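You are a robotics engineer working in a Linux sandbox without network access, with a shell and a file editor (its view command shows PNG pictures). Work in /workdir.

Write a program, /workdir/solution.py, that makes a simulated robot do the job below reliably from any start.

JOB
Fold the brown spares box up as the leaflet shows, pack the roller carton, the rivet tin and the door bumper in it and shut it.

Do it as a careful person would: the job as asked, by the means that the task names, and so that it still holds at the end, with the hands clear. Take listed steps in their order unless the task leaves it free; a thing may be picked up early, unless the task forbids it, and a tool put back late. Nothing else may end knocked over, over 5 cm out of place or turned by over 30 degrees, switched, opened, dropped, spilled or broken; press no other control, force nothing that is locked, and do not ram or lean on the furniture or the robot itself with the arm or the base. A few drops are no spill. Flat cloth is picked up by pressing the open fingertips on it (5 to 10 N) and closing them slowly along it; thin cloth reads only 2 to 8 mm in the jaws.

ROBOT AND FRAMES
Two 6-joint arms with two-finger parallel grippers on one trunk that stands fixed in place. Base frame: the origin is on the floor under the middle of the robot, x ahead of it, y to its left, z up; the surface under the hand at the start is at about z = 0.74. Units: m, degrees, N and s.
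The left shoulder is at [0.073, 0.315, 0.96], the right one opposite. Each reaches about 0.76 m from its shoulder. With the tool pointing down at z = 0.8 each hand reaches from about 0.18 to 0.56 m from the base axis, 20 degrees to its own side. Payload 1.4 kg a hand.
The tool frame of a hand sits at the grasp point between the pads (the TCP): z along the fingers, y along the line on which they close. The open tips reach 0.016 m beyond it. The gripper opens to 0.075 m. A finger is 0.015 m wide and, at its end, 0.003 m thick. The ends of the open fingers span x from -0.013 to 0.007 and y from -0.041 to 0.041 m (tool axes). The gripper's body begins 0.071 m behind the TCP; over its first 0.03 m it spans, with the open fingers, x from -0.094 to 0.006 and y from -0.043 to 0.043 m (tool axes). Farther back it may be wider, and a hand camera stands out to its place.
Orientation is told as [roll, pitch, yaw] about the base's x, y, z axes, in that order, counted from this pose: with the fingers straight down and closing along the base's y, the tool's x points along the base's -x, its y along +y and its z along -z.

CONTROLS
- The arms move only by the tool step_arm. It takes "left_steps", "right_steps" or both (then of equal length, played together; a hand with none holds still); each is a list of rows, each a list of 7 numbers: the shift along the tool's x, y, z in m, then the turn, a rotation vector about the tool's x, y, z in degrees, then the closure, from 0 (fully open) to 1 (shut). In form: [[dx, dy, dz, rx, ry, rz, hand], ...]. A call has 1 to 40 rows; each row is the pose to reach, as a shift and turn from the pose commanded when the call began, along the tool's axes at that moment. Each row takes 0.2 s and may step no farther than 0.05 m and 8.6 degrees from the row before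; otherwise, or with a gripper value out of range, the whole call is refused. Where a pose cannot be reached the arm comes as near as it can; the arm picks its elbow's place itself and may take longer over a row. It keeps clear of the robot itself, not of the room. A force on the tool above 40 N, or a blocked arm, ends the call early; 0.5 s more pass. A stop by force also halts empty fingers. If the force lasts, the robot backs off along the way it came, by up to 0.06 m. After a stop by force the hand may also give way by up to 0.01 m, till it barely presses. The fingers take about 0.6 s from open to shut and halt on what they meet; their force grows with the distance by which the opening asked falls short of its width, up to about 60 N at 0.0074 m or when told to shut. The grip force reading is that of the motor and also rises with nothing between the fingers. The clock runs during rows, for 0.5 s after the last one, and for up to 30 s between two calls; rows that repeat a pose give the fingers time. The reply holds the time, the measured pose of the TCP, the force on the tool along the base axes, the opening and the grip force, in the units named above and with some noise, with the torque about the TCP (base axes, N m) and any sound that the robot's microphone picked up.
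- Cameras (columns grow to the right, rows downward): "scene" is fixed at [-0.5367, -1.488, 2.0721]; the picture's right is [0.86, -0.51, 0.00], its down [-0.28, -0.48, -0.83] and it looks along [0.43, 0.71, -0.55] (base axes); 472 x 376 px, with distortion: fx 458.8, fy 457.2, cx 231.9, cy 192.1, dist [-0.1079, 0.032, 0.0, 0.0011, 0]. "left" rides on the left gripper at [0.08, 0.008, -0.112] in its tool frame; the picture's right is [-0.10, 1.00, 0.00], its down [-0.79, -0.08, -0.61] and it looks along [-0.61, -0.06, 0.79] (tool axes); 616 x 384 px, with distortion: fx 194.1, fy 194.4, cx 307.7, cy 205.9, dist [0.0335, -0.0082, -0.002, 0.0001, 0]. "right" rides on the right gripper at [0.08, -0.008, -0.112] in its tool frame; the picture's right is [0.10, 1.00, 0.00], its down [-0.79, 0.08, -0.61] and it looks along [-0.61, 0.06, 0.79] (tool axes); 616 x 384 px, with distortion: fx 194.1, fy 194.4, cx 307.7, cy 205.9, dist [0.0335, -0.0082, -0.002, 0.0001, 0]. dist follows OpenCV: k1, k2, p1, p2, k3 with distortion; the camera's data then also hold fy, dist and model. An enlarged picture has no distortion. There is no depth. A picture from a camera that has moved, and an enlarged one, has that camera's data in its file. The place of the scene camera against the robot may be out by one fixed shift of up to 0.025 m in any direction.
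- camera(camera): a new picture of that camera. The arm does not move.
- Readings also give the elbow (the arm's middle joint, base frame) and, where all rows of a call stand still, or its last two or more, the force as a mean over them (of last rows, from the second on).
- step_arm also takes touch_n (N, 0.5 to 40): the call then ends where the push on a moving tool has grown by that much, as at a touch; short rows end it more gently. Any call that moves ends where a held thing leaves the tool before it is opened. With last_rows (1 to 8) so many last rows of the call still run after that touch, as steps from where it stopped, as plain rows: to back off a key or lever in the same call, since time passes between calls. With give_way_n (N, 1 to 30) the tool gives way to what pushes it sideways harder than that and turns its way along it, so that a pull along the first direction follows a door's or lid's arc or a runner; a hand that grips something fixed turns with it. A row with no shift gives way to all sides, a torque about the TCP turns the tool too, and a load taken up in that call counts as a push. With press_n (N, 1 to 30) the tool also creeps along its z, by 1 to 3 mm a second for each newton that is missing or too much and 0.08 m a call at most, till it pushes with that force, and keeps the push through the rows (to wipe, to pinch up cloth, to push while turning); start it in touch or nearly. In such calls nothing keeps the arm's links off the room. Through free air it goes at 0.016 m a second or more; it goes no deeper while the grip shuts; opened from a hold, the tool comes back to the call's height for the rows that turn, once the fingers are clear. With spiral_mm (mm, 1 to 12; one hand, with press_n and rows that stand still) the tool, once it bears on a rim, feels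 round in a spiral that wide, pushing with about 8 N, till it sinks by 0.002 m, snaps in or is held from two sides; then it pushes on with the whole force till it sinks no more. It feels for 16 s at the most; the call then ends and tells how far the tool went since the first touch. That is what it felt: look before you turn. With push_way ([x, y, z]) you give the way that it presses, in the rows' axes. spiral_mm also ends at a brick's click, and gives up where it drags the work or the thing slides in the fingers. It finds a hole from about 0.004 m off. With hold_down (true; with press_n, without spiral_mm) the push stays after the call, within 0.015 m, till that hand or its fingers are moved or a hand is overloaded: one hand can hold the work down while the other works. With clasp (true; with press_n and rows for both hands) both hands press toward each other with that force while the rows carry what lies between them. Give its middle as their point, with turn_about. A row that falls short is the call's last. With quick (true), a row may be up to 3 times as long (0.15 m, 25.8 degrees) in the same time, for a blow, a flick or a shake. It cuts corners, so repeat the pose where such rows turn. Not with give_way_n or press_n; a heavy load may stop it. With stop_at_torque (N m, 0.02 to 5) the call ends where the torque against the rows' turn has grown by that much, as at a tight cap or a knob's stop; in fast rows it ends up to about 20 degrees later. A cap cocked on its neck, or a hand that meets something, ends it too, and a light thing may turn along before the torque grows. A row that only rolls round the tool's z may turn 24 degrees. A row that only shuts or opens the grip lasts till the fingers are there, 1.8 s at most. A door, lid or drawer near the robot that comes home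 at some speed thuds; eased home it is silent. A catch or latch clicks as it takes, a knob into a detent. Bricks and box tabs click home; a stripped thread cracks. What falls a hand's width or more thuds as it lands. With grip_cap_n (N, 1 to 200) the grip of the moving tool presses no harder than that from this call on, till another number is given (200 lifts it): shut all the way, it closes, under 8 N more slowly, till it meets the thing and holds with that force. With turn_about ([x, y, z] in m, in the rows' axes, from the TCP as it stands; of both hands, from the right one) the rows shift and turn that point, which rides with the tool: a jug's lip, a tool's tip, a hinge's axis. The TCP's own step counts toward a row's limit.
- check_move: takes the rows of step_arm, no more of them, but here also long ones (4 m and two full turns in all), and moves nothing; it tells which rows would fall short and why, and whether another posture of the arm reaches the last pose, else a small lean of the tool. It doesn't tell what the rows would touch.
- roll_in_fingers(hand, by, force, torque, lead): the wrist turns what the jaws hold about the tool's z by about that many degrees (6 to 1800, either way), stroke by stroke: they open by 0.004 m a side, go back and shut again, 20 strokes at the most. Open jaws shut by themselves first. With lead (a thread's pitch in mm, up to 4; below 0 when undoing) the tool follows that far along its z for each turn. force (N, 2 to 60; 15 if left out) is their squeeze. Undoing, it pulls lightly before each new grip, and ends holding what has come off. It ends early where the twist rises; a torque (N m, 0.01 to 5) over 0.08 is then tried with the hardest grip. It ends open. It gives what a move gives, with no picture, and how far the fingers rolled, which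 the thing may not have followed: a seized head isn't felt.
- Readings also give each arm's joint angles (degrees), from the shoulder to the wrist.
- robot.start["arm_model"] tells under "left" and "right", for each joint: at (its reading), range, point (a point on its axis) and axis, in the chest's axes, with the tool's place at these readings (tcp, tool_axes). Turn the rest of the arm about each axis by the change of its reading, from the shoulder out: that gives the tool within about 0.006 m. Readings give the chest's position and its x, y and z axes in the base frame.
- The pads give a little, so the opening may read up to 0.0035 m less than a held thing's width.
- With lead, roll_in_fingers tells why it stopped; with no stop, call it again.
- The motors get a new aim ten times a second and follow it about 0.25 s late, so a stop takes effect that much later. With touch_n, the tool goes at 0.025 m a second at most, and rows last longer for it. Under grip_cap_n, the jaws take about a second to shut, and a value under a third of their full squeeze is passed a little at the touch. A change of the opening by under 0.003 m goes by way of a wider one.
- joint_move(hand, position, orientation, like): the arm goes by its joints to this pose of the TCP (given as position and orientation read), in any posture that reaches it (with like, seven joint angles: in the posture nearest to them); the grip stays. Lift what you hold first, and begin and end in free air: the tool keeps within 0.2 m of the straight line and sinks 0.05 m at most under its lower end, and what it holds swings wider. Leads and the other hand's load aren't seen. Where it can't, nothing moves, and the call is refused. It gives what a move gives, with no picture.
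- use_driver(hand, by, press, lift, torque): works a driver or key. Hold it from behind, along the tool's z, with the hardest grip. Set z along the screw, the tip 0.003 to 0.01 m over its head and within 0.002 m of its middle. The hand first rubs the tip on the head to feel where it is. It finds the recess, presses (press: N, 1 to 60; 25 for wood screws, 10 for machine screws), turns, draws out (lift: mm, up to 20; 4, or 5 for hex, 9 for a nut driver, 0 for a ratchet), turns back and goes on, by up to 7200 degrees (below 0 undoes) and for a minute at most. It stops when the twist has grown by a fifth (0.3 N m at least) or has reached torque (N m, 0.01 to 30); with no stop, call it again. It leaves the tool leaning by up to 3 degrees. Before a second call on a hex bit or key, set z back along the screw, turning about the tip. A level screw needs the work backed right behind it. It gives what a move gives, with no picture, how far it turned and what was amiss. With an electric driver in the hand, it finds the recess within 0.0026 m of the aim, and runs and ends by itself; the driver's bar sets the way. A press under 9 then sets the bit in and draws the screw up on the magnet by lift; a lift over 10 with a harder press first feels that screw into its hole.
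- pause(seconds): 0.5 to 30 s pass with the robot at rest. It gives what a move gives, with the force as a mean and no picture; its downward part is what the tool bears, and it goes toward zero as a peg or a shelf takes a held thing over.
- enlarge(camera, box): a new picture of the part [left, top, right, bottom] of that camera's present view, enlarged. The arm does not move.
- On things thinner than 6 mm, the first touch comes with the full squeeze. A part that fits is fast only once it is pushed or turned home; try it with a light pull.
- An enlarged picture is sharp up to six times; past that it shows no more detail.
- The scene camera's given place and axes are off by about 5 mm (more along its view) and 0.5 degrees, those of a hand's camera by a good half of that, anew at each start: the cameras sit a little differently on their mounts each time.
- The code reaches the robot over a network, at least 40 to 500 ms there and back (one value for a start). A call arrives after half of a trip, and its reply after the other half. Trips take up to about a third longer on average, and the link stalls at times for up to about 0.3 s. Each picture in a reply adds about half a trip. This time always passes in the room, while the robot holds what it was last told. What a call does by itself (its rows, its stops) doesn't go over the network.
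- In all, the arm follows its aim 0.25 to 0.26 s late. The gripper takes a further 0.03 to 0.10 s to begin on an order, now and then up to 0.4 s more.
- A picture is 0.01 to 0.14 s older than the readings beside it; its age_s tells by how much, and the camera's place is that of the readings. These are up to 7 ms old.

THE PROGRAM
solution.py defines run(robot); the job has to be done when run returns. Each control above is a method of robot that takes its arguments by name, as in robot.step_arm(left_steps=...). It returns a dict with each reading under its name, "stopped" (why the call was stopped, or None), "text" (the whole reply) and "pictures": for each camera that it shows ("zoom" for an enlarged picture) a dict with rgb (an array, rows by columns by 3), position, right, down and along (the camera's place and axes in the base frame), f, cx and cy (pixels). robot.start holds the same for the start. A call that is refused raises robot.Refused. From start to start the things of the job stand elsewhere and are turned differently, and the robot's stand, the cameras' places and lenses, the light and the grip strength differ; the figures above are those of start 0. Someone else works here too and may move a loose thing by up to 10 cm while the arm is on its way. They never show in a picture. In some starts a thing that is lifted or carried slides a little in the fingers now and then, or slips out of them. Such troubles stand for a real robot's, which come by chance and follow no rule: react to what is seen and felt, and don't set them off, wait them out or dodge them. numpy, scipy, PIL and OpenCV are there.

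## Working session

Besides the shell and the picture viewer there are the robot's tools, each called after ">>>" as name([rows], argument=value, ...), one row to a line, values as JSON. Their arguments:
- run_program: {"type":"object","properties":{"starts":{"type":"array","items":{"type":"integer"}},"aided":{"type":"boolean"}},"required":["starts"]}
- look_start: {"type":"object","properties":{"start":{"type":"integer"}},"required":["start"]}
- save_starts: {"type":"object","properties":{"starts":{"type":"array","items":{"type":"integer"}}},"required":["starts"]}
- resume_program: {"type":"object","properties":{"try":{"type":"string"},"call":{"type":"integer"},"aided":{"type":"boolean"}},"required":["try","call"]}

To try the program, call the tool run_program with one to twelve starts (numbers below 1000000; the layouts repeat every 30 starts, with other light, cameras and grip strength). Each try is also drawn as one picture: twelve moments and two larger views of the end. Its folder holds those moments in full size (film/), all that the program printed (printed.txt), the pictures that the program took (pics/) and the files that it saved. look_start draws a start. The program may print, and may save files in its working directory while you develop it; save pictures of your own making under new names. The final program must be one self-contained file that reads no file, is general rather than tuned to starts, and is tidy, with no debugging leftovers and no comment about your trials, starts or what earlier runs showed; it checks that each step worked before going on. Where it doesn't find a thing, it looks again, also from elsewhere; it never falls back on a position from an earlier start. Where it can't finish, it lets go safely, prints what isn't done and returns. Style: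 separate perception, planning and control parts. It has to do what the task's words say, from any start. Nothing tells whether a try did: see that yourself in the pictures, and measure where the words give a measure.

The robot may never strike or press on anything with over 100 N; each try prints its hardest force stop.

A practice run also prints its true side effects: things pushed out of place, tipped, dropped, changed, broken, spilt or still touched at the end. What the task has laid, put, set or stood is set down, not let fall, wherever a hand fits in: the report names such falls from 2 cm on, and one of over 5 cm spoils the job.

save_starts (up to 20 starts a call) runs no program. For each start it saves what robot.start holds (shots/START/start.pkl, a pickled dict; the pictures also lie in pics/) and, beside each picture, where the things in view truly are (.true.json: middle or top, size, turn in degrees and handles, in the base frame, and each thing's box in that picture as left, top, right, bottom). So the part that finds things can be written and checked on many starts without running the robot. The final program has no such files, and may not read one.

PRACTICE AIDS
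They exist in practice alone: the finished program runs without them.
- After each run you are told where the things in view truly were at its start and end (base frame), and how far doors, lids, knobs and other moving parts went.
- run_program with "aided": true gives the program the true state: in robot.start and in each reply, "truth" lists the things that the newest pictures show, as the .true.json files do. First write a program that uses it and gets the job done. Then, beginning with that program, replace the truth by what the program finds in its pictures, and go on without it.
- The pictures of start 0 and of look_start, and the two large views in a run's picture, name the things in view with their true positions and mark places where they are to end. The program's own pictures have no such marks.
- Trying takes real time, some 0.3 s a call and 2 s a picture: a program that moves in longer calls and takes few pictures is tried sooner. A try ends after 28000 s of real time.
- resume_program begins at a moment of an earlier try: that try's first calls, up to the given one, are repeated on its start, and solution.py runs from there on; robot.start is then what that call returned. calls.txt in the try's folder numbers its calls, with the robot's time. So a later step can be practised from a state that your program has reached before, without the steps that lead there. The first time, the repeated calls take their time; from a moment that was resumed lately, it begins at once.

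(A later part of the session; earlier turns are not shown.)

>>> run_program(starts=[24], aided=true)

```text
start 24: the program ran to its end; ended at 97 s after 35 calls; force stops 0; side effects: wp box is still touched; picture: runs/015_start24/film.png
truly, at the start (base frame, m): brown spares box middle [0.443, 0.001, 0.741], turned -176.0 degrees; roller carton middle [0.434, 0.289, 0.751], turned -118.0 degrees; brown spares box inside top [0.443, 0.0, 0.743], turned -176.0 degrees; rivet tin middle [0.554, 0.323, 0.75], turned -109.0 degrees; door bumper middle [0.408, -0.417, 0.75], turned 85.0 degrees; brown spares box right front ear middle [0.319, 0.096, 0.741], turned to -0.0 degrees (shut 90.0, open 0.0); brown spares box wall top middle [0.435, 0.134, 0.741], turned to -0.0 degrees (shut 90.0, open 0.0); brown spares box inner wall middle [0.433, 0.164, 0.741], turned to -0.0 degrees (shut 90.0, open 0.0); brown spares box front wall middle [0.437, 0.104, 0.741], turned to -0.0 degrees (shut 90.0, open 0.0); brown spares box right side middle [0.325, -0.006, 0.741], turned to 0.0 degrees (shut 90.0, open 0.0); brown spares box right back ear middle [0.332, -0.109, 0.741], turned to 0.0 degrees (shut 90.0, open 0.0); brown spares box right lid wing middle [0.35, -0.21, 0.741], turned to 0.0 degrees (shut 90.0, open 0.0); brown spares box back wall middle [0.45, -0.102, 0.741], turned to -0.0 degrees (shut 90.0, open 0.0); brown spares box left front ear middle [0.554, 0.111, 0.741], turned to -0.0 degrees (shut 90.0, open 0.0); brown spares box lid middle [0.457, -0.2, 0.741], turned to 0.0 degrees (shut 90.0, open 0.0); brown spares box left side middle [0.561, 0.009, 0.741], turned to 0.0 degrees (shut 90.0, open 0.0)
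truly, at the end (base frame, m): brown spares box middle [0.414, -0.002, 0.741], turned -168.0 degrees; roller carton middle [0.434, 0.289, 0.751], turned -118.0 degrees; brown spares box inside top [0.415, -0.004, 0.743], turned -168.0 degrees; rivet tin middle [0.554, 0.323, 0.75], turned -109.0 degrees; door bumper middle [0.408, -0.417, 0.75], turned 85.0 degrees; brown spares box front wall middle [0.393, 0.099, 0.742], turned to 0.6 degrees (shut 90.0, open 0.0); brown spares box wall top middle [0.387, 0.128, 0.742], turned to -0.0 degrees (shut 90.0, open 0.0); brown spares box right side middle [0.301, -0.025, 0.753], turned to 25.9 degrees (shut 90.0, open 0.0); brown spares box right back ear middle [0.322, -0.126, 0.753], turned to 0.0 degrees (shut 90.0, open 0.0); brown spares box inner wall middle [0.381, 0.157, 0.742], turned to -0.0 degrees (shut 90.0, open 0.0); brown spares box left front ear middle [0.509, 0.122, 0.742], turned to 1.2 degrees (shut 90.0, open 0.0); brown spares box right front ear middle [0.28, 0.075, 0.753], turned to 0.4 degrees (shut 90.0, open 0.0); brown spares box left side middle [0.53, 0.022, 0.742], turned to 0.1 degrees (shut 90.0, open 0.0); brown spares box back wall middle [0.435, -0.103, 0.741], turned to -0.0 degrees (shut 90.0, open 0.0); brown spares box right lid wing middle [0.351, -0.224, 0.742], turned to 0.0 degrees (shut 90.0, open 0.0); brown spares box left back ear middle [0.551, -0.078, 0.742], turned to 0.0 degrees (shut 90.0, open 0.0)
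truly, parts that move: brown spares box right front ear turns from 90 (shut) to 0 (open) degrees: -0 at the start, -0 to 0.4 on the way, 0.4 at the end; brown spares box wall top turns from 90 (shut) to 0 (open) degrees: -0 at the start, -0 to -0 on the way, -0 at the end; brown spares box inner wall turns from 90 (shut) to 0 (open) degrees: -0 at the start, -0 to -0 on the way, -0 at the end; brown spares box front wall turns from 90 (shut) to 0 (open) degrees: -0 at the start, -0 to 1.7 on the way, 0.6 at the end; brown spares box right side turns from 90 (shut) to 0 (open) degrees: 0 at the start, 0 to 53.2 on the way, 25.9 at the end; brown spares box right back ear turns from 90 (shut) to 0 (open) degrees: 0 at the start, 0 to 0 on the way, 0 at the end; brown spares box right lid wing turns from 90 (shut) to 0 (open) degrees: 0 at the start, 0 to 0 on the way, 0 at the end; brown spares box back wall turns from 90 (shut) to 0 (open) degrees: -0 at the start, -1.2 to -0 on the way, -0 at the end
[50.79 31.05  5.69] [39.77  2.8   0.  ] [0.   0.   0.73] [ 6.3 -2.9  1.1]
[143. -13.] [-7.2 -1.2] [-0.0] | [142. -11.] [-6.6  2.1] [0.9] | [142.  -7.] [-6.4  2.4] [5.4] | [141.  -4.] [-6.   3.5] [9.0] | [141.   1.] [-5.9  3. ] [12.4] | [141.   4.] [-5.7  3.7] [15.1] | [140.   7.] [-5.3  4.1] [17.9] | [138.  15.] [-5.   3.6] [27.3] | [133.  22.] [-4.5  2.2] [38.9] | [128.  28.] [-3.7  1.4] [47.8] | [127.  29.] [-3.1  2.8] [50.5] | [126.  30.] [-2.8  2.3] [53.2] | 
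released
[165.  25.] [ 0.  -0.4] [25.6] | [165.  25.] [ 0.1 -0.4] [25.6] | 
[128.  32.] [-3.2  1.9] [48.2] | [165.  41.] [-0.1 -0.7] [25.3] | [165.  41.] [-0.1 -0.6] [25.3] | 
[129.  30.] [-5.7 -1.7] [46.1] | [166.  40.] [-0.1 -0.5] [25.3] | [166.  40.] [-0.2 -0.5] [25.3] | 
[138.  17.] [-7.3 -1.3] [28.1] | [174.  40.] [-0.3 -0.6] [25.4] | [174.  40.] [-0.3 -0.6] [25.4] | 
[65. 13.] [0.2 1. ] [25.9] | [174.  41.] [-0.3 -0.9] [25.9] | [175.  41.] [-0.2 -0.8] [25.9] |
```

```bash
cd /workdir && ls && wc -l src/* *.py
```

```text
__pycache__
calib0.py
calib1.py
exp1.py
lib0.py
pics
runs
shots
solution.py
src
start0
survey.py
      0 src/__pycache__
    155 src/a_geometry.py
     83 src/b_arm.py
     91 src/c_vision.py
    123 src/e_control.py
     52 calib0.py
     34 calib1.py
     24 exp1.py
     56 lib0.py
     29 solution.py
     13 survey.py
    660 totalwc: src/__pycache__: Is a directory
```

```bash
cd /workdir && cat src/a_geometry.py src/b_arm.py
```

```text
import cv2
import numpy as np
from scipy.spatial.transform import Rotation

# ======================================================================================
# Geometry: poses are 4 x 4 matrices, lengths in m, angles in degrees
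# ======================================================================================

MM = 0.001
X, Y, Z = np.eye(3)
DOWN = np.diag([-1.0, 1.0, -1.0])
HANDS = ("left", "right")
TABLE_Z = 0.74


def unit(v):
    v = np.asarray(v, float)
    return v / np.maximum(np.linalg.norm(v, axis=-1, keepdims=True), 1e-12)


def mm(*values):
    return np.array(values, float) * MM


def sin(degrees):
    return np.sin(np.radians(degrees))


def cos(degrees):
    return np.cos(np.radians(degrees))


def wrap(degrees, period=360.0):
    return (degrees + period / 2) % period - period / 2


def rot(vector):
    """Rotation matrix of a rotation vector in degrees."""
    return cv2.Rodrigues(np.radians(np.asarray(vector, float)))[0]


def rotvec(matrix):
    return Rotation.from_matrix(matrix[:3, :3]).as_rotvec(degrees=True)


def pose(position=(0, 0, 0), rotation=np.eye(3)):
    out = np.eye(4)
    out[:3, :3], out[:3, 3] = rotation, position
    return out


def inverse(frame):
    return pose(-frame[:3, :3].T @ frame[:3, 3], frame[:3, :3].T)


def apply(frame, points):
    return np.asarray(points) @ frame[:3, :3].T + frame[:3, 3]


def about(point, vector):
    """The motion that turns by a rotation vector about a point."""
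    turn = rot(vector)
    return pose(point - turn @ point, turn)


def blend(a, b, share):
    turn = rot(rotvec(inverse(a) @ b) * share)
    return pose(a[:3, 3] + (b[:3, 3] - a[:3, 3]) * share, a[:3, :3] @ turn)


def heading(vector):
    return np.degrees(np.arctan2(vector[1], vector[0]))


# ======================================================================================
# Model of the box. Its frame lies on the table under the middle of the floor panel,
# y towards the lid, z up. Outlines are those of the flat blank, in mm.
# ======================================================================================

BOARD = 2.8 * MM


class Panel:
    """A rigid piece of the blank that hangs on its parent by a crease."""

    def __init__(self, parent, pivot, outward, outline):
        self.parent = parent
        self.pivot = np.append(mm(*pivot), BOARD / 2)
        self.outward = np.asarray(outward, float)
        self.axis = np.cross(self.outward, Z)
        self.outline = np.array(outline, float) * MM
        if cv2.contourArea(self.outline.astype(np.float32), oriented=True) < 0:
            self.outline = self.outline[::-1]


def _blank():
    def both(half):
        return half + [(-x, y) for x, y in reversed(half)]

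    def mirrored(points, sx, sy=1):
        return [(sx * x, sy * y) for x, y in points]

    side = [(91.5, -73), (144, -73), (144, 73), (91.5, 73)]
    ear = [(94.6, 73), (142.4, 73), (142.4, 113.5), (132.5, 133), (94.6, 133)]
    wing = [(87, 136), (95, 137.5), (106, 144), (116, 157), (124, 170), (132, 186),
            (132, 249.5), (87, 267.5)]
    inner = [(88.3, -136.3), (85.5, -186), (68, -186), (67, -189), (35, -189), (34, -186)]
    panels = {
        "floor": Panel(None, (0, 0), Y, both([(91.5, -76.5), (91.5, 76.5)])),
        "front": Panel("floor", (0, -76.5), -Y, both([(91, -76.5), (93, -84), (93, -129)])),
        "top": Panel("front", (0, -129), -Y, both([(88.5, -129), (88.3, -136.3)])),
        "inner": Panel("top", (0, -136.3), -Y, both(inner)),
        "back": Panel("floor", (0, 76.5), Y, both([(91.5, 76.5), (91.5, 130)])),
        "lid": Panel("back", (0, 130), Y, both([(87, 130), (87, 273)])),
        "flap": Panel("lid", (0, 273), Y, both([(83, 273), (71, 318)])),
    }
    for tag, s in (("+", 1), ("-", -1)):
        panels["side" + tag] = Panel("floor", (s * 91.5, 0), s * X, mirrored(side, s))
        panels["front ear" + tag] = Panel("side" + tag, (s * 118.5, -73), -Y, mirrored(ear, s, -1))
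        panels["back ear" + tag] = Panel("side" + tag, (s * 118.5, 73), Y, mirrored(ear, s))
        panels["wing" + tag] = Panel("lid", (s * 87, 201.5), s * X, mirrored(wing, s))
    return panels


PANELS = _blank()
CREASES = [name for name, panel in PANELS.items() if panel.parent]


def fold(angles):
    """For each panel, the motion that takes it from the flat blank to these crease angles."""
    frames = {"floor": np.eye(4)}
    for name in CREASES:
        panel = PANELS[name]
        frames[name] = frames[panel.parent] @ about(panel.pivot, panel.axis * angles.get(name, 0.0))
    return frames


def inside_outline(outline, points):
    x, y = points[:, :1], points[:, 1:2]
    (x0, y0), (x1, y1) = outline.T, np.roll(outline, -1, 0).T
    crossing = x0 + (y - y0) * (x1 - x0) / np.where(y1 == y0, 1.0, y1 - y0)
    return (((y0 > y) != (y1 > y)) & (x < crossing)).sum(1) % 2 == 1


def first_hit(frames, eye, targets):
    """Where the rays from the eye first meet the board: 1 is at the target, inf is nowhere."""
    nearest = np.full(len(targets), np.inf)
    for name, panel in PANELS.items():
        back = inverse(frames[name])
        start = apply(back, eye)
        ways = apply(back, targets) - start
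        share = (BOARD / 2 - start[2]) / np.where(ways[:, 2] == 0, 1e-12, ways[:, 2])
        hit = (share > 0) & inside_outline(panel.outline, start + ways * share[:, None])
        nearest = np.where(hit, np.minimum(nearest, share), nearest)
    return nearest
from a_geometry import *  # build: drop

# ======================================================================================
# Model of the arms
# ======================================================================================

JOINT_LIMITS = np.array([[-148, 148], [-88, 118], [2, 175], [-88, 88], [-88, 88], [-118, 118.0]])
JOINT_FRICTION = np.array([0.22, 0.8, 0.4, 0.35, 0.45, 0.35])  # how far a joint trails its aim
JOINT_STIFFNESS = np.radians([80, 80, 80, 10, 10, 10])  # N m a degree
JOINT_AXES = (Z, Y, Y, Y, Z, X)
LINKS = mm((0, 0, 0), (20, 0, 0), (0, 0, 264), (245, 0, 60), (74, 0, 0), (0, 0, 0))
FLANGE = pose(mm(166.3, 0, -44), rot(Y * 90))
ARM_BASE = {"left": mm(60, 300, 960), "right": mm(60, -300, 960)}
FULL_OPENING = 75 * MM
TIP = mm(0, 0, 16)


def link_frames(hand, joints):
    frame, frames = pose(ARM_BASE[hand]), []
    for link, axis, angle in zip(LINKS, JOINT_AXES, joints - [0, 0, 90, 0, 0, 0]):
        frame = frame @ pose(link, rot(axis * angle))
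        frames.append(frame)
    return frames


def forward(hand, joints):
    return link_frames(hand, joints)[-1] @ FLANGE


def backward(hand, tool):
    """Joint angles for a tool pose. Beyond the arm's reach the elbow leaves its limits."""
    wrist = tool @ inverse(FLANGE)
    x, y, z = wrist[:3, 3] - ARM_BASE[hand]
    swing = np.degrees(np.arctan2(y, x))
    rest = rot(-Z * swing) @ wrist[:3, :3]
    yaw = np.degrees(np.arcsin(np.clip(rest[1, 0], -1, 1)))
    pitch = wrap(np.degrees(np.arctan2(-rest[2, 0], rest[0, 0])) - 90) + 90
    rest = rot(-Z * yaw) @ rot(-Y * pitch) @ rest
    roll = np.degrees(np.arctan2(rest[2, 1], rest[1, 1]))
    out = np.hypot(x, y) - LINKS[1, 0] - LINKS[4, 0] * cos(pitch)
    up = z + LINKS[4, 0] * sin(pitch)
    upper, fore = LINKS[2, 2], np.linalg.norm(LINKS[3])
    stretch = (out ** 2 + up ** 2 - upper ** 2 - fore ** 2) / (2 * upper * fore)
    bend = np.degrees(np.arccos(np.clip(stretch, -1, 1))) - 500 * max(stretch - 0.97, 0)
    lift = np.degrees(np.arctan2(out, up) - np.arctan2(fore * sin(bend), upper + fore * cos(bend)))
    elbow = bend + np.degrees(np.arctan2(LINKS[3, 2], LINKS[3, 0]))
    return np.array([swing, lift, elbow, pitch - lift - elbow + 90, yaw, roll])


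def joint_margin(joints):
    return min((joints - JOINT_LIMITS[:, 0]).min(), (JOINT_LIMITS[:, 1] - joints).min())


def tip_jacobian(hand, joints):
    """Shift of the fingertips (rows: per joint, m a radian)."""
    frames = link_frames(hand, joints)
    tip = apply(frames[-1] @ FLANGE, TIP)
    axes = [frame[:3, :3] @ axis for frame, axis in zip(frames, JOINT_AXES)]
    return np.cross(axes, [tip - frame[:3, 3] for frame in frames])


def gravity_torque(hand, joints):
    frames = link_frames(hand, joints)
    places = np.array([frame[:3, 3] for frame in frames])
    axes = np.array([frame[:3, :3] @ axis for frame, axis in zip(frames, JOINT_AXES)])
    masses = np.array([0, 1.47, 0.98, 0.47, 0.4, 0.7])
    centres = np.array([places[0], places[1:3].mean(0), places[2:4].mean(0), places[4], places[4],
                        apply(frames[5], mm(76, 0, 0))])
    levers = np.array([masses[j:] @ (centres[j:] - places[j]) for j in range(6)])
    return 9.81 * (levers[:, 0] * axes[:, 1] - levers[:, 1] * axes[:, 0])


# What an arm's readings leave out: joint zeros, sag (degrees per N m), the place (mm) and
# lean of its base, and the place of the fingertips (mm). Likely values and their spreads.
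ERROR_MEAN = np.r_[np.zeros(6), 0.03, 0.11, 0.37, 0, 0, 0, 0, -0.8, -1, 0, -0.5]
ERROR_SPREAD = np.r_[1.2, 1.2, 1.5, 2.5, 2.5, 3.0, 0.03, 0.06, 0.12, 5, 5, 3, 0.3, 0.3, 1, 1, 1]


def true_pose(hand, joints, errors):
    bent = joints + errors[:6]
    bent[1:4] += errors[6:9] * gravity_torque(hand, joints)[1:4]
    base = pose(errors[9:12] * MM) @ about(ARM_BASE[hand], np.append(errors[12:14], 0))
    return base @ forward(hand, bent) @ pose(errors[14:17] * MM)
```

```bash
cd /workdir && cat src/c_vision.py src/e_control.py exp1.py solution.py
```

```text
from b_arm import *  # build: drop
from scipy.optimize import least_squares

# ======================================================================================
# Perception
# ======================================================================================


class View:
    """One picture with its lens, and the arm's state if it comes from a hand."""

    def __init__(self, picture, hand=None, joints=None, opening=None, loaded=False):
        self.hand, self.joints, self.opening, self.loaded = hand, joints, opening, loaded
        self.rgb = cv2.GaussianBlur(np.asarray(picture["rgb"], np.float32), (0, 0), 0.7)
        self.size = np.array(self.rgb.shape[1::-1])
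        self.focal = np.array([picture["f"], picture.get("fy", picture["f"])], float)
        self.centre = np.array([picture["cx"], picture["cy"]], float)
        self.dist = np.asarray(picture.get("dist", np.zeros(5)), float)
        u, _, v = np.linalg.svd(np.array([picture["right"], picture["down"], picture["along"]]).T)
        self.told = pose(picture["position"], u @ v)

    def project(self, local):
        """Pixels of points that are given in the camera's frame."""
        depth = np.maximum(local[..., 2], 1e-4)
        x, y = local[..., 0] / depth, local[..., 1] / depth
        k1, k2, p1, p2, k3 = self.dist
        r2 = np.minimum(x * x + y * y, 4.0)
        gain = 1 + r2 * (k1 + r2 * (k2 + r2 * k3))
        bent = np.stack([x * gain + 2 * p1 * x * y + p2 * (r2 + 2 * x * x),
                         y * gain + 2 * p2 * x * y + p1 * (r2 + 2 * y * y)], -1)
        return bent * self.focal + self.centre

    def shows(self, local, border=3):
        pixels = self.project(local)
        ahead = np.hypot(local[..., 0], local[..., 1]) < 2 * local[..., 2]
        return ahead & (pixels > border).all(-1) & (pixels < self.size - 1 - border).all(-1)

    def colours(self, pixels):
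        pixels = np.clip(pixels, -10, 5000).astype(np.float32)
        return cv2.remap(self.rgb, pixels[..., 0], pixels[..., 1], cv2.INTER_LINEAR,
                         borderMode=cv2.BORDER_REPLICATE)

    def across(self, local, along, outward):
        """Pixels of edge points and the edges' outward normals in the picture."""
        pixels = self.project(local)
        normal = unit(self.project(local + along * MM) - pixels)[:, ::-1] * [1, -1]
        side = ((self.project(local + outward * MM) - pixels) * normal).sum(1, keepdims=True)
        return pixels, np.where(side < 0, -normal, normal)


def brownness(colours):
    """1 for the board's colour, 0 for grey, white and blue."""
    warmth = (colours[..., 0] - colours[..., 2]) / (colours.sum(-1) + 30)
    return np.clip((warmth - 0.04) / 0.08, 0, 1)


def _finger_outline():
    edges = [((6, 41.3, 12), (6, 45.0, -9), Y), ((6, 48.7, -19), (6, 62.3, -52), Y),
             ((-12, 37.9, 9), (-40, 39.5, -22), -Y), ((6, 38.5, 15.55), (6, 38.9, 15.55), Z)]
    rows = [np.array([mm(*a) + (mm(*b) - mm(*a)) * share, unit(mm(*b) - mm(*a)), out]) * [1, s, 1]
            for s in (1, -1) for a, b, out in edges
            for share in np.linspace(0, 1, 4 if out is Z else 10)]
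    return np.transpose(rows, (1, 0, 2))


def find_mount(view, told):
    """The camera's true frame on the hand, from the outline of the open fingers."""
    points, along, outward = _finger_outline()

    def mount(x):
        return pose(x[:3] * MM) @ told @ pose(rotation=rot(x[3:]))

    x = np.zeros(6)
    for reach in (12, 6, 3, 3):
        back = inverse(mount(x))
        turn = back[:3, :3].T
        pixels, normal = view.across(apply(back, points), along @ turn, outward @ turn)
        steps = np.arange(-reach - 1, reach + 1.01, 0.25)
        light = view.colours(pixels[:, None] + normal[:, None] * steps[:, None]).mean(-1)
        rise = light[:, 8:] - light[:, :-8]
        found = pixels + normal * steps[rise.argmax(1) + 4, None]
        normal = normal * (rise.max(1) > 10)[:, None]

        def misfit(x):
            gaps = ((view.project(apply(inverse(mount(x)), points)) - found) * normal).sum(1)
            return np.r_[gaps / 0.4, x[:3] / 4, x[3:] / 0.25]

        result = least_squares(misfit, x, loss="soft_l1")
        x = result.x
    agreeing = (np.abs(result.fun[:len(points)]) < 1.5) & normal.any(1)
    return mount(x), agreeing.mean()
from c_vision import *  # build: drop

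# ======================================================================================
# Control
# ======================================================================================


class Trouble(Exception):
    """A step did not work."""


class Arm:
    """Turns true tool poses into rows for one arm, and keeps track of what it was told."""

    def __init__(self, hand, world, reading):
        self.hand, self.world = hand, world
        self.queue = []
        self.closure = 0.0
        self.loaded = False
        self.read(reading)
        self.restart()

    def read(self, reading):
        turn = Rotation.from_euler("xyz", reading[self.hand + "_orientation"], degrees=True)
        self.reading = pose(reading[self.hand + "_position"], turn.as_matrix() @ DOWN)
        self.joints = backward(self.hand, self.reading)
        self.opening = reading[self.hand + "_opening"]
        self.force = np.array(reading[self.hand + "_wrist_force"])

    def restart(self):
        """Take up the command from where the arm stands."""
        self.told, self.aim_joints, self.lead = self.reading, self.joints, np.zeros(6)
        self.push = np.zeros(3)
        self.queue.clear()

    @property
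    def tool(self):
        return self.world.tool(self.hand, self.joints)

    @property
    def aim(self):
        return self.world.tool(self.hand, self.aim_joints)

    def solve(self, tool):
        nominal = tool
        for _ in range(3):
            joints = backward(self.hand, nominal)
            nominal = tool @ inverse(self.world.tool(self.hand, joints)) @ forward(self.hand, joints)
        return backward(self.hand, nominal)

    def _add(self, joints):
        if joint_margin(joints) < -3:
            raise Trouble(f"the {self.hand} arm cannot reach that far")
        self.lead = np.clip(self.lead + (joints - self.aim_joints) / 0.12, -1, 1)
        self.aim_joints = joints
        led = joints + self.lead * JOINT_FRICTION
        if self.push.any():
            led = led + tip_jacobian(self.hand, joints) @ self.push / JOINT_STIFFNESS
        led = np.clip(led, *(JOINT_LIMITS + [0.5, -0.5]).T)
        last, target = self.queue[-1][0] if self.queue else self.told, forward(self.hand, led)
        count = self._rows(last, target, 0.048, 8.3)
        self.queue += [(blend(last, target, (i + 1) / count), self.closure) for i in range(count)]

    @staticmethod
    def _rows(a, b, shift, turn):
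        change = inverse(a) @ b
        return max(1, int(np.ceil(max(np.linalg.norm(change[:3, 3]) / shift,
                                      np.linalg.norm(rotvec(change)) / turn))))

    def line(self, tool, speed=0.15, push=(0, 0, 0)):
        """Go straight to a pose; push is the force that the tips are to exert there."""
        start, old, new = self.aim, self.push, np.asarray(push, float)
        count = max(self._rows(start, tool, speed * 0.2, 7.0), int(np.linalg.norm(new - old) / 4))
        for i in range(count):
            self.push = old + (new - old) * (i + 1) / count
            self._add(self.solve(blend(start, tool, (i + 1) / count)))
        return self

    def wait(self, rows=1):
        for _ in range(rows):
            self._add(self.aim_joints)
        return self

    def open(self, width):
        self.closure = float(np.clip(1 - width / FULL_OPENING, 0, 1))
        return self

    def take_rows(self, count):
        batch, self.queue = self.queue[:count], self.queue[count:]
        batch += batch[-1:] * (count - len(batch))
        back, self.told = inverse(self.told), batch[-1][0]
        return [[*map(float, (back @ target)[:3, 3]), *map(float, rotvec(back @ target)), closure]
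                for target, closure in batch]


class Rig:
    """The robot: plays what the arms have queued and takes pictures."""

    def __init__(self, robot, world):
        self.robot = robot
        self.arms = {hand: Arm(hand, world, robot.start) for hand in HANDS}
        self.text = ""

    def play(self, **options):
        self.text = ""
        while any(arm.queue for arm in self.arms.values()):
            busy = [arm for arm in self.arms.values() if arm.queue]
            count = min(40, max(len(arm.queue) for arm in busy))
            steps = {arm.hand + "_steps": arm.take_rows(count) for arm in busy}
            reply = self.robot.step_arm(**steps, **options)
            self.text += reply["text"]
            for arm in self.arms.values():
                arm.read(reply)
            short = [line for line in reply["text"].splitlines() if "out of reach" in line]
            if reply["stopped"] or short:
                for arm in busy:
                    arm.restart()
                raise Trouble(f"a move was cut short ({reply['stopped'] or short[0]})")

    def view(self, hand):
        arm = self.arms[hand]
        picture = self.robot.camera(camera=hand)["pictures"][hand]
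        return View(picture, hand, arm.joints, arm.opening, arm.loaded)
import sys,pickle
sys.path[:0]=['/workdir','/workdir/src']
from e_control import *
from calib0 import true_box
class W:
    def __init__(s,start,run):
        s.err={};s.mount={}
        D=pickle.load(open(f'/workdir/runs/{run}/fit.pkl','rb'))
        for h in HANDS:
            a=Arm(h,s,start);v=View(start['pictures'][h]);s.mount[h],q=find_mount(v,inverse(a.reading)@v.told)
            d=[(Arm(h,s,x[1]).joints,x[2]@inverse(s.mount[h])) for x in D if x[0]==h]
            def res(e): return np.array([np.r_[(T-true_pose(h,j,e))[:3,3]*1000,rotvec(T@inverse(true_pose(h,j,e)))*4] for j,T in d])
            s.err[h]=least_squares(lambda e:np.r_[res(e).ravel(),(e-ERROR_MEAN)/ERROR_SPREAD],ERROR_MEAN,loss='soft_l1').x
            if __name__=='__main__':print(h,q,s.err[h],np.median(abs(res(s.err[h])),0))
    def tool(s,h,j): return true_pose(h,j,s.err[h])
def tipat(p,R,tip=TIP): return pose(p-R@tip,R)
class Spy:
    def __init__(s,robot): s.robot=robot;s.start=robot.start;s.Refused=robot.Refused;s.last=robot.start
    def __getattr__(s,n):
        def f(**k):
            s.last=getattr(s.robot,n)(**k);return s.last
        return f
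if __name__=='__main__':
    for n in(7,24):W(pickle.load(open(f'/workdir/shots/{n}/start.pkl','rb')),f'007_start{n}')
import sys
sys.path.insert(0,'/workdir')
from exp1 import *
def run(robot):
    robot=Spy(robot)
    w=W(robot.start,'007_start24');rig=Rig(robot,w);L,R=rig.arms['left'],rig.arms['right']
    B=true_box(robot.start['truth']);b=lambda *p:apply(B,mm(*p));d=lambda *p:B[:3,:3]@p
    F=mm(0,-3,16)
    def rep():
        rig.play();T=robot.last['truth'];a=[t['now'] for t in T if t['name'].endswith('right side')]
        e=(backward(R.hand,R.told)-R.joints-R.lead*JOINT_FRICTION);J=tip_jacobian(R.hand,R.joints)/JOINT_STIFFNESS[:,None];f=B[:3,:3].T@np.linalg.lstsq(J,e)[0]
        print((apply(inverse(true_box(T))@R.tool,F)*1000).round()[::2],f[::2].round(1),a,end=' | ');return a[0]
    RL=rot(Z*-50)@rot(Y*-28)@DOWN
    R.line(tipat([.3,-.25,.9],DOWN))
    L.line(tipat(b(0,30,40),RL)).line(tipat(b(0,30,3),RL),.03).line(tipat(b(0,30,3),RL),.04,(0,0,-5)).line(tipat(b(62,30,3),RL),.04,(0,0,-5));rig.play()
    print(apply(inverse(B)@L.tool,TIP)*1000,(inverse(B)@true_box(robot.last['truth']))[:3,3]*1000,rotvec(inverse(B)@true_box(robot.last['truth'])),L.force)
    L.line(L.tool).line(pose([0,0,.03])@L.tool);rig.play()
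    B=true_box(robot.last['truth'])
    L.open(0).line(tipat(b(-10,-62,30),RL)).line(tipat(b(-10,-62,3),RL),.03).line(tipat(b(-10,-62,3),RL),.04,(-3,0,-24));rig.play()
    R0=rot(Z*4)@rot(Y*0)@rot(Z*90)@rot(Y*-12)@DOWN
    R.open(0).line(tipat(b(155,66,30),R0,F)).line(tipat(b(155,66,-15),R0,F),.04).line(tipat(b(143,66,-15),R0,F),.02,d(-8,0,0));rep()
    for a in [5,10,15,20,25,30,40,50,60,70,80]:
        R.line(tipat(b(91.5+51.5*cos(a),66,51.5*sin(a)-15),R0,F),.02,d(-8*cos(a),0,0));rep()
    R.line(tipat(b(155,66,25),R0,F),.03);print('\nreleased');rep()
    R.wait(20);rep();rig.view('left')
    for x,z in((93,38),(75,32),(60,22),(45,15)):
        R.open(0).line(tipat(b(153,66,4),R0,F),.05).line(tipat(b(135,66,8),R0,F),.04).line(tipat(b(110,66,30),R0,F),.04).line(tipat(b(93,66,38),R0,F),.04).line(tipat(b(x,66,z),R0,F),.04).wait(2);print();rep()
        R.line(tipat(b(93,66,40),R0,F),.05).line(tipat(b(155,66,40),R0,F),.05);rep();R.wait(20);rep();rig.view('left')
    rig.view('right')
```

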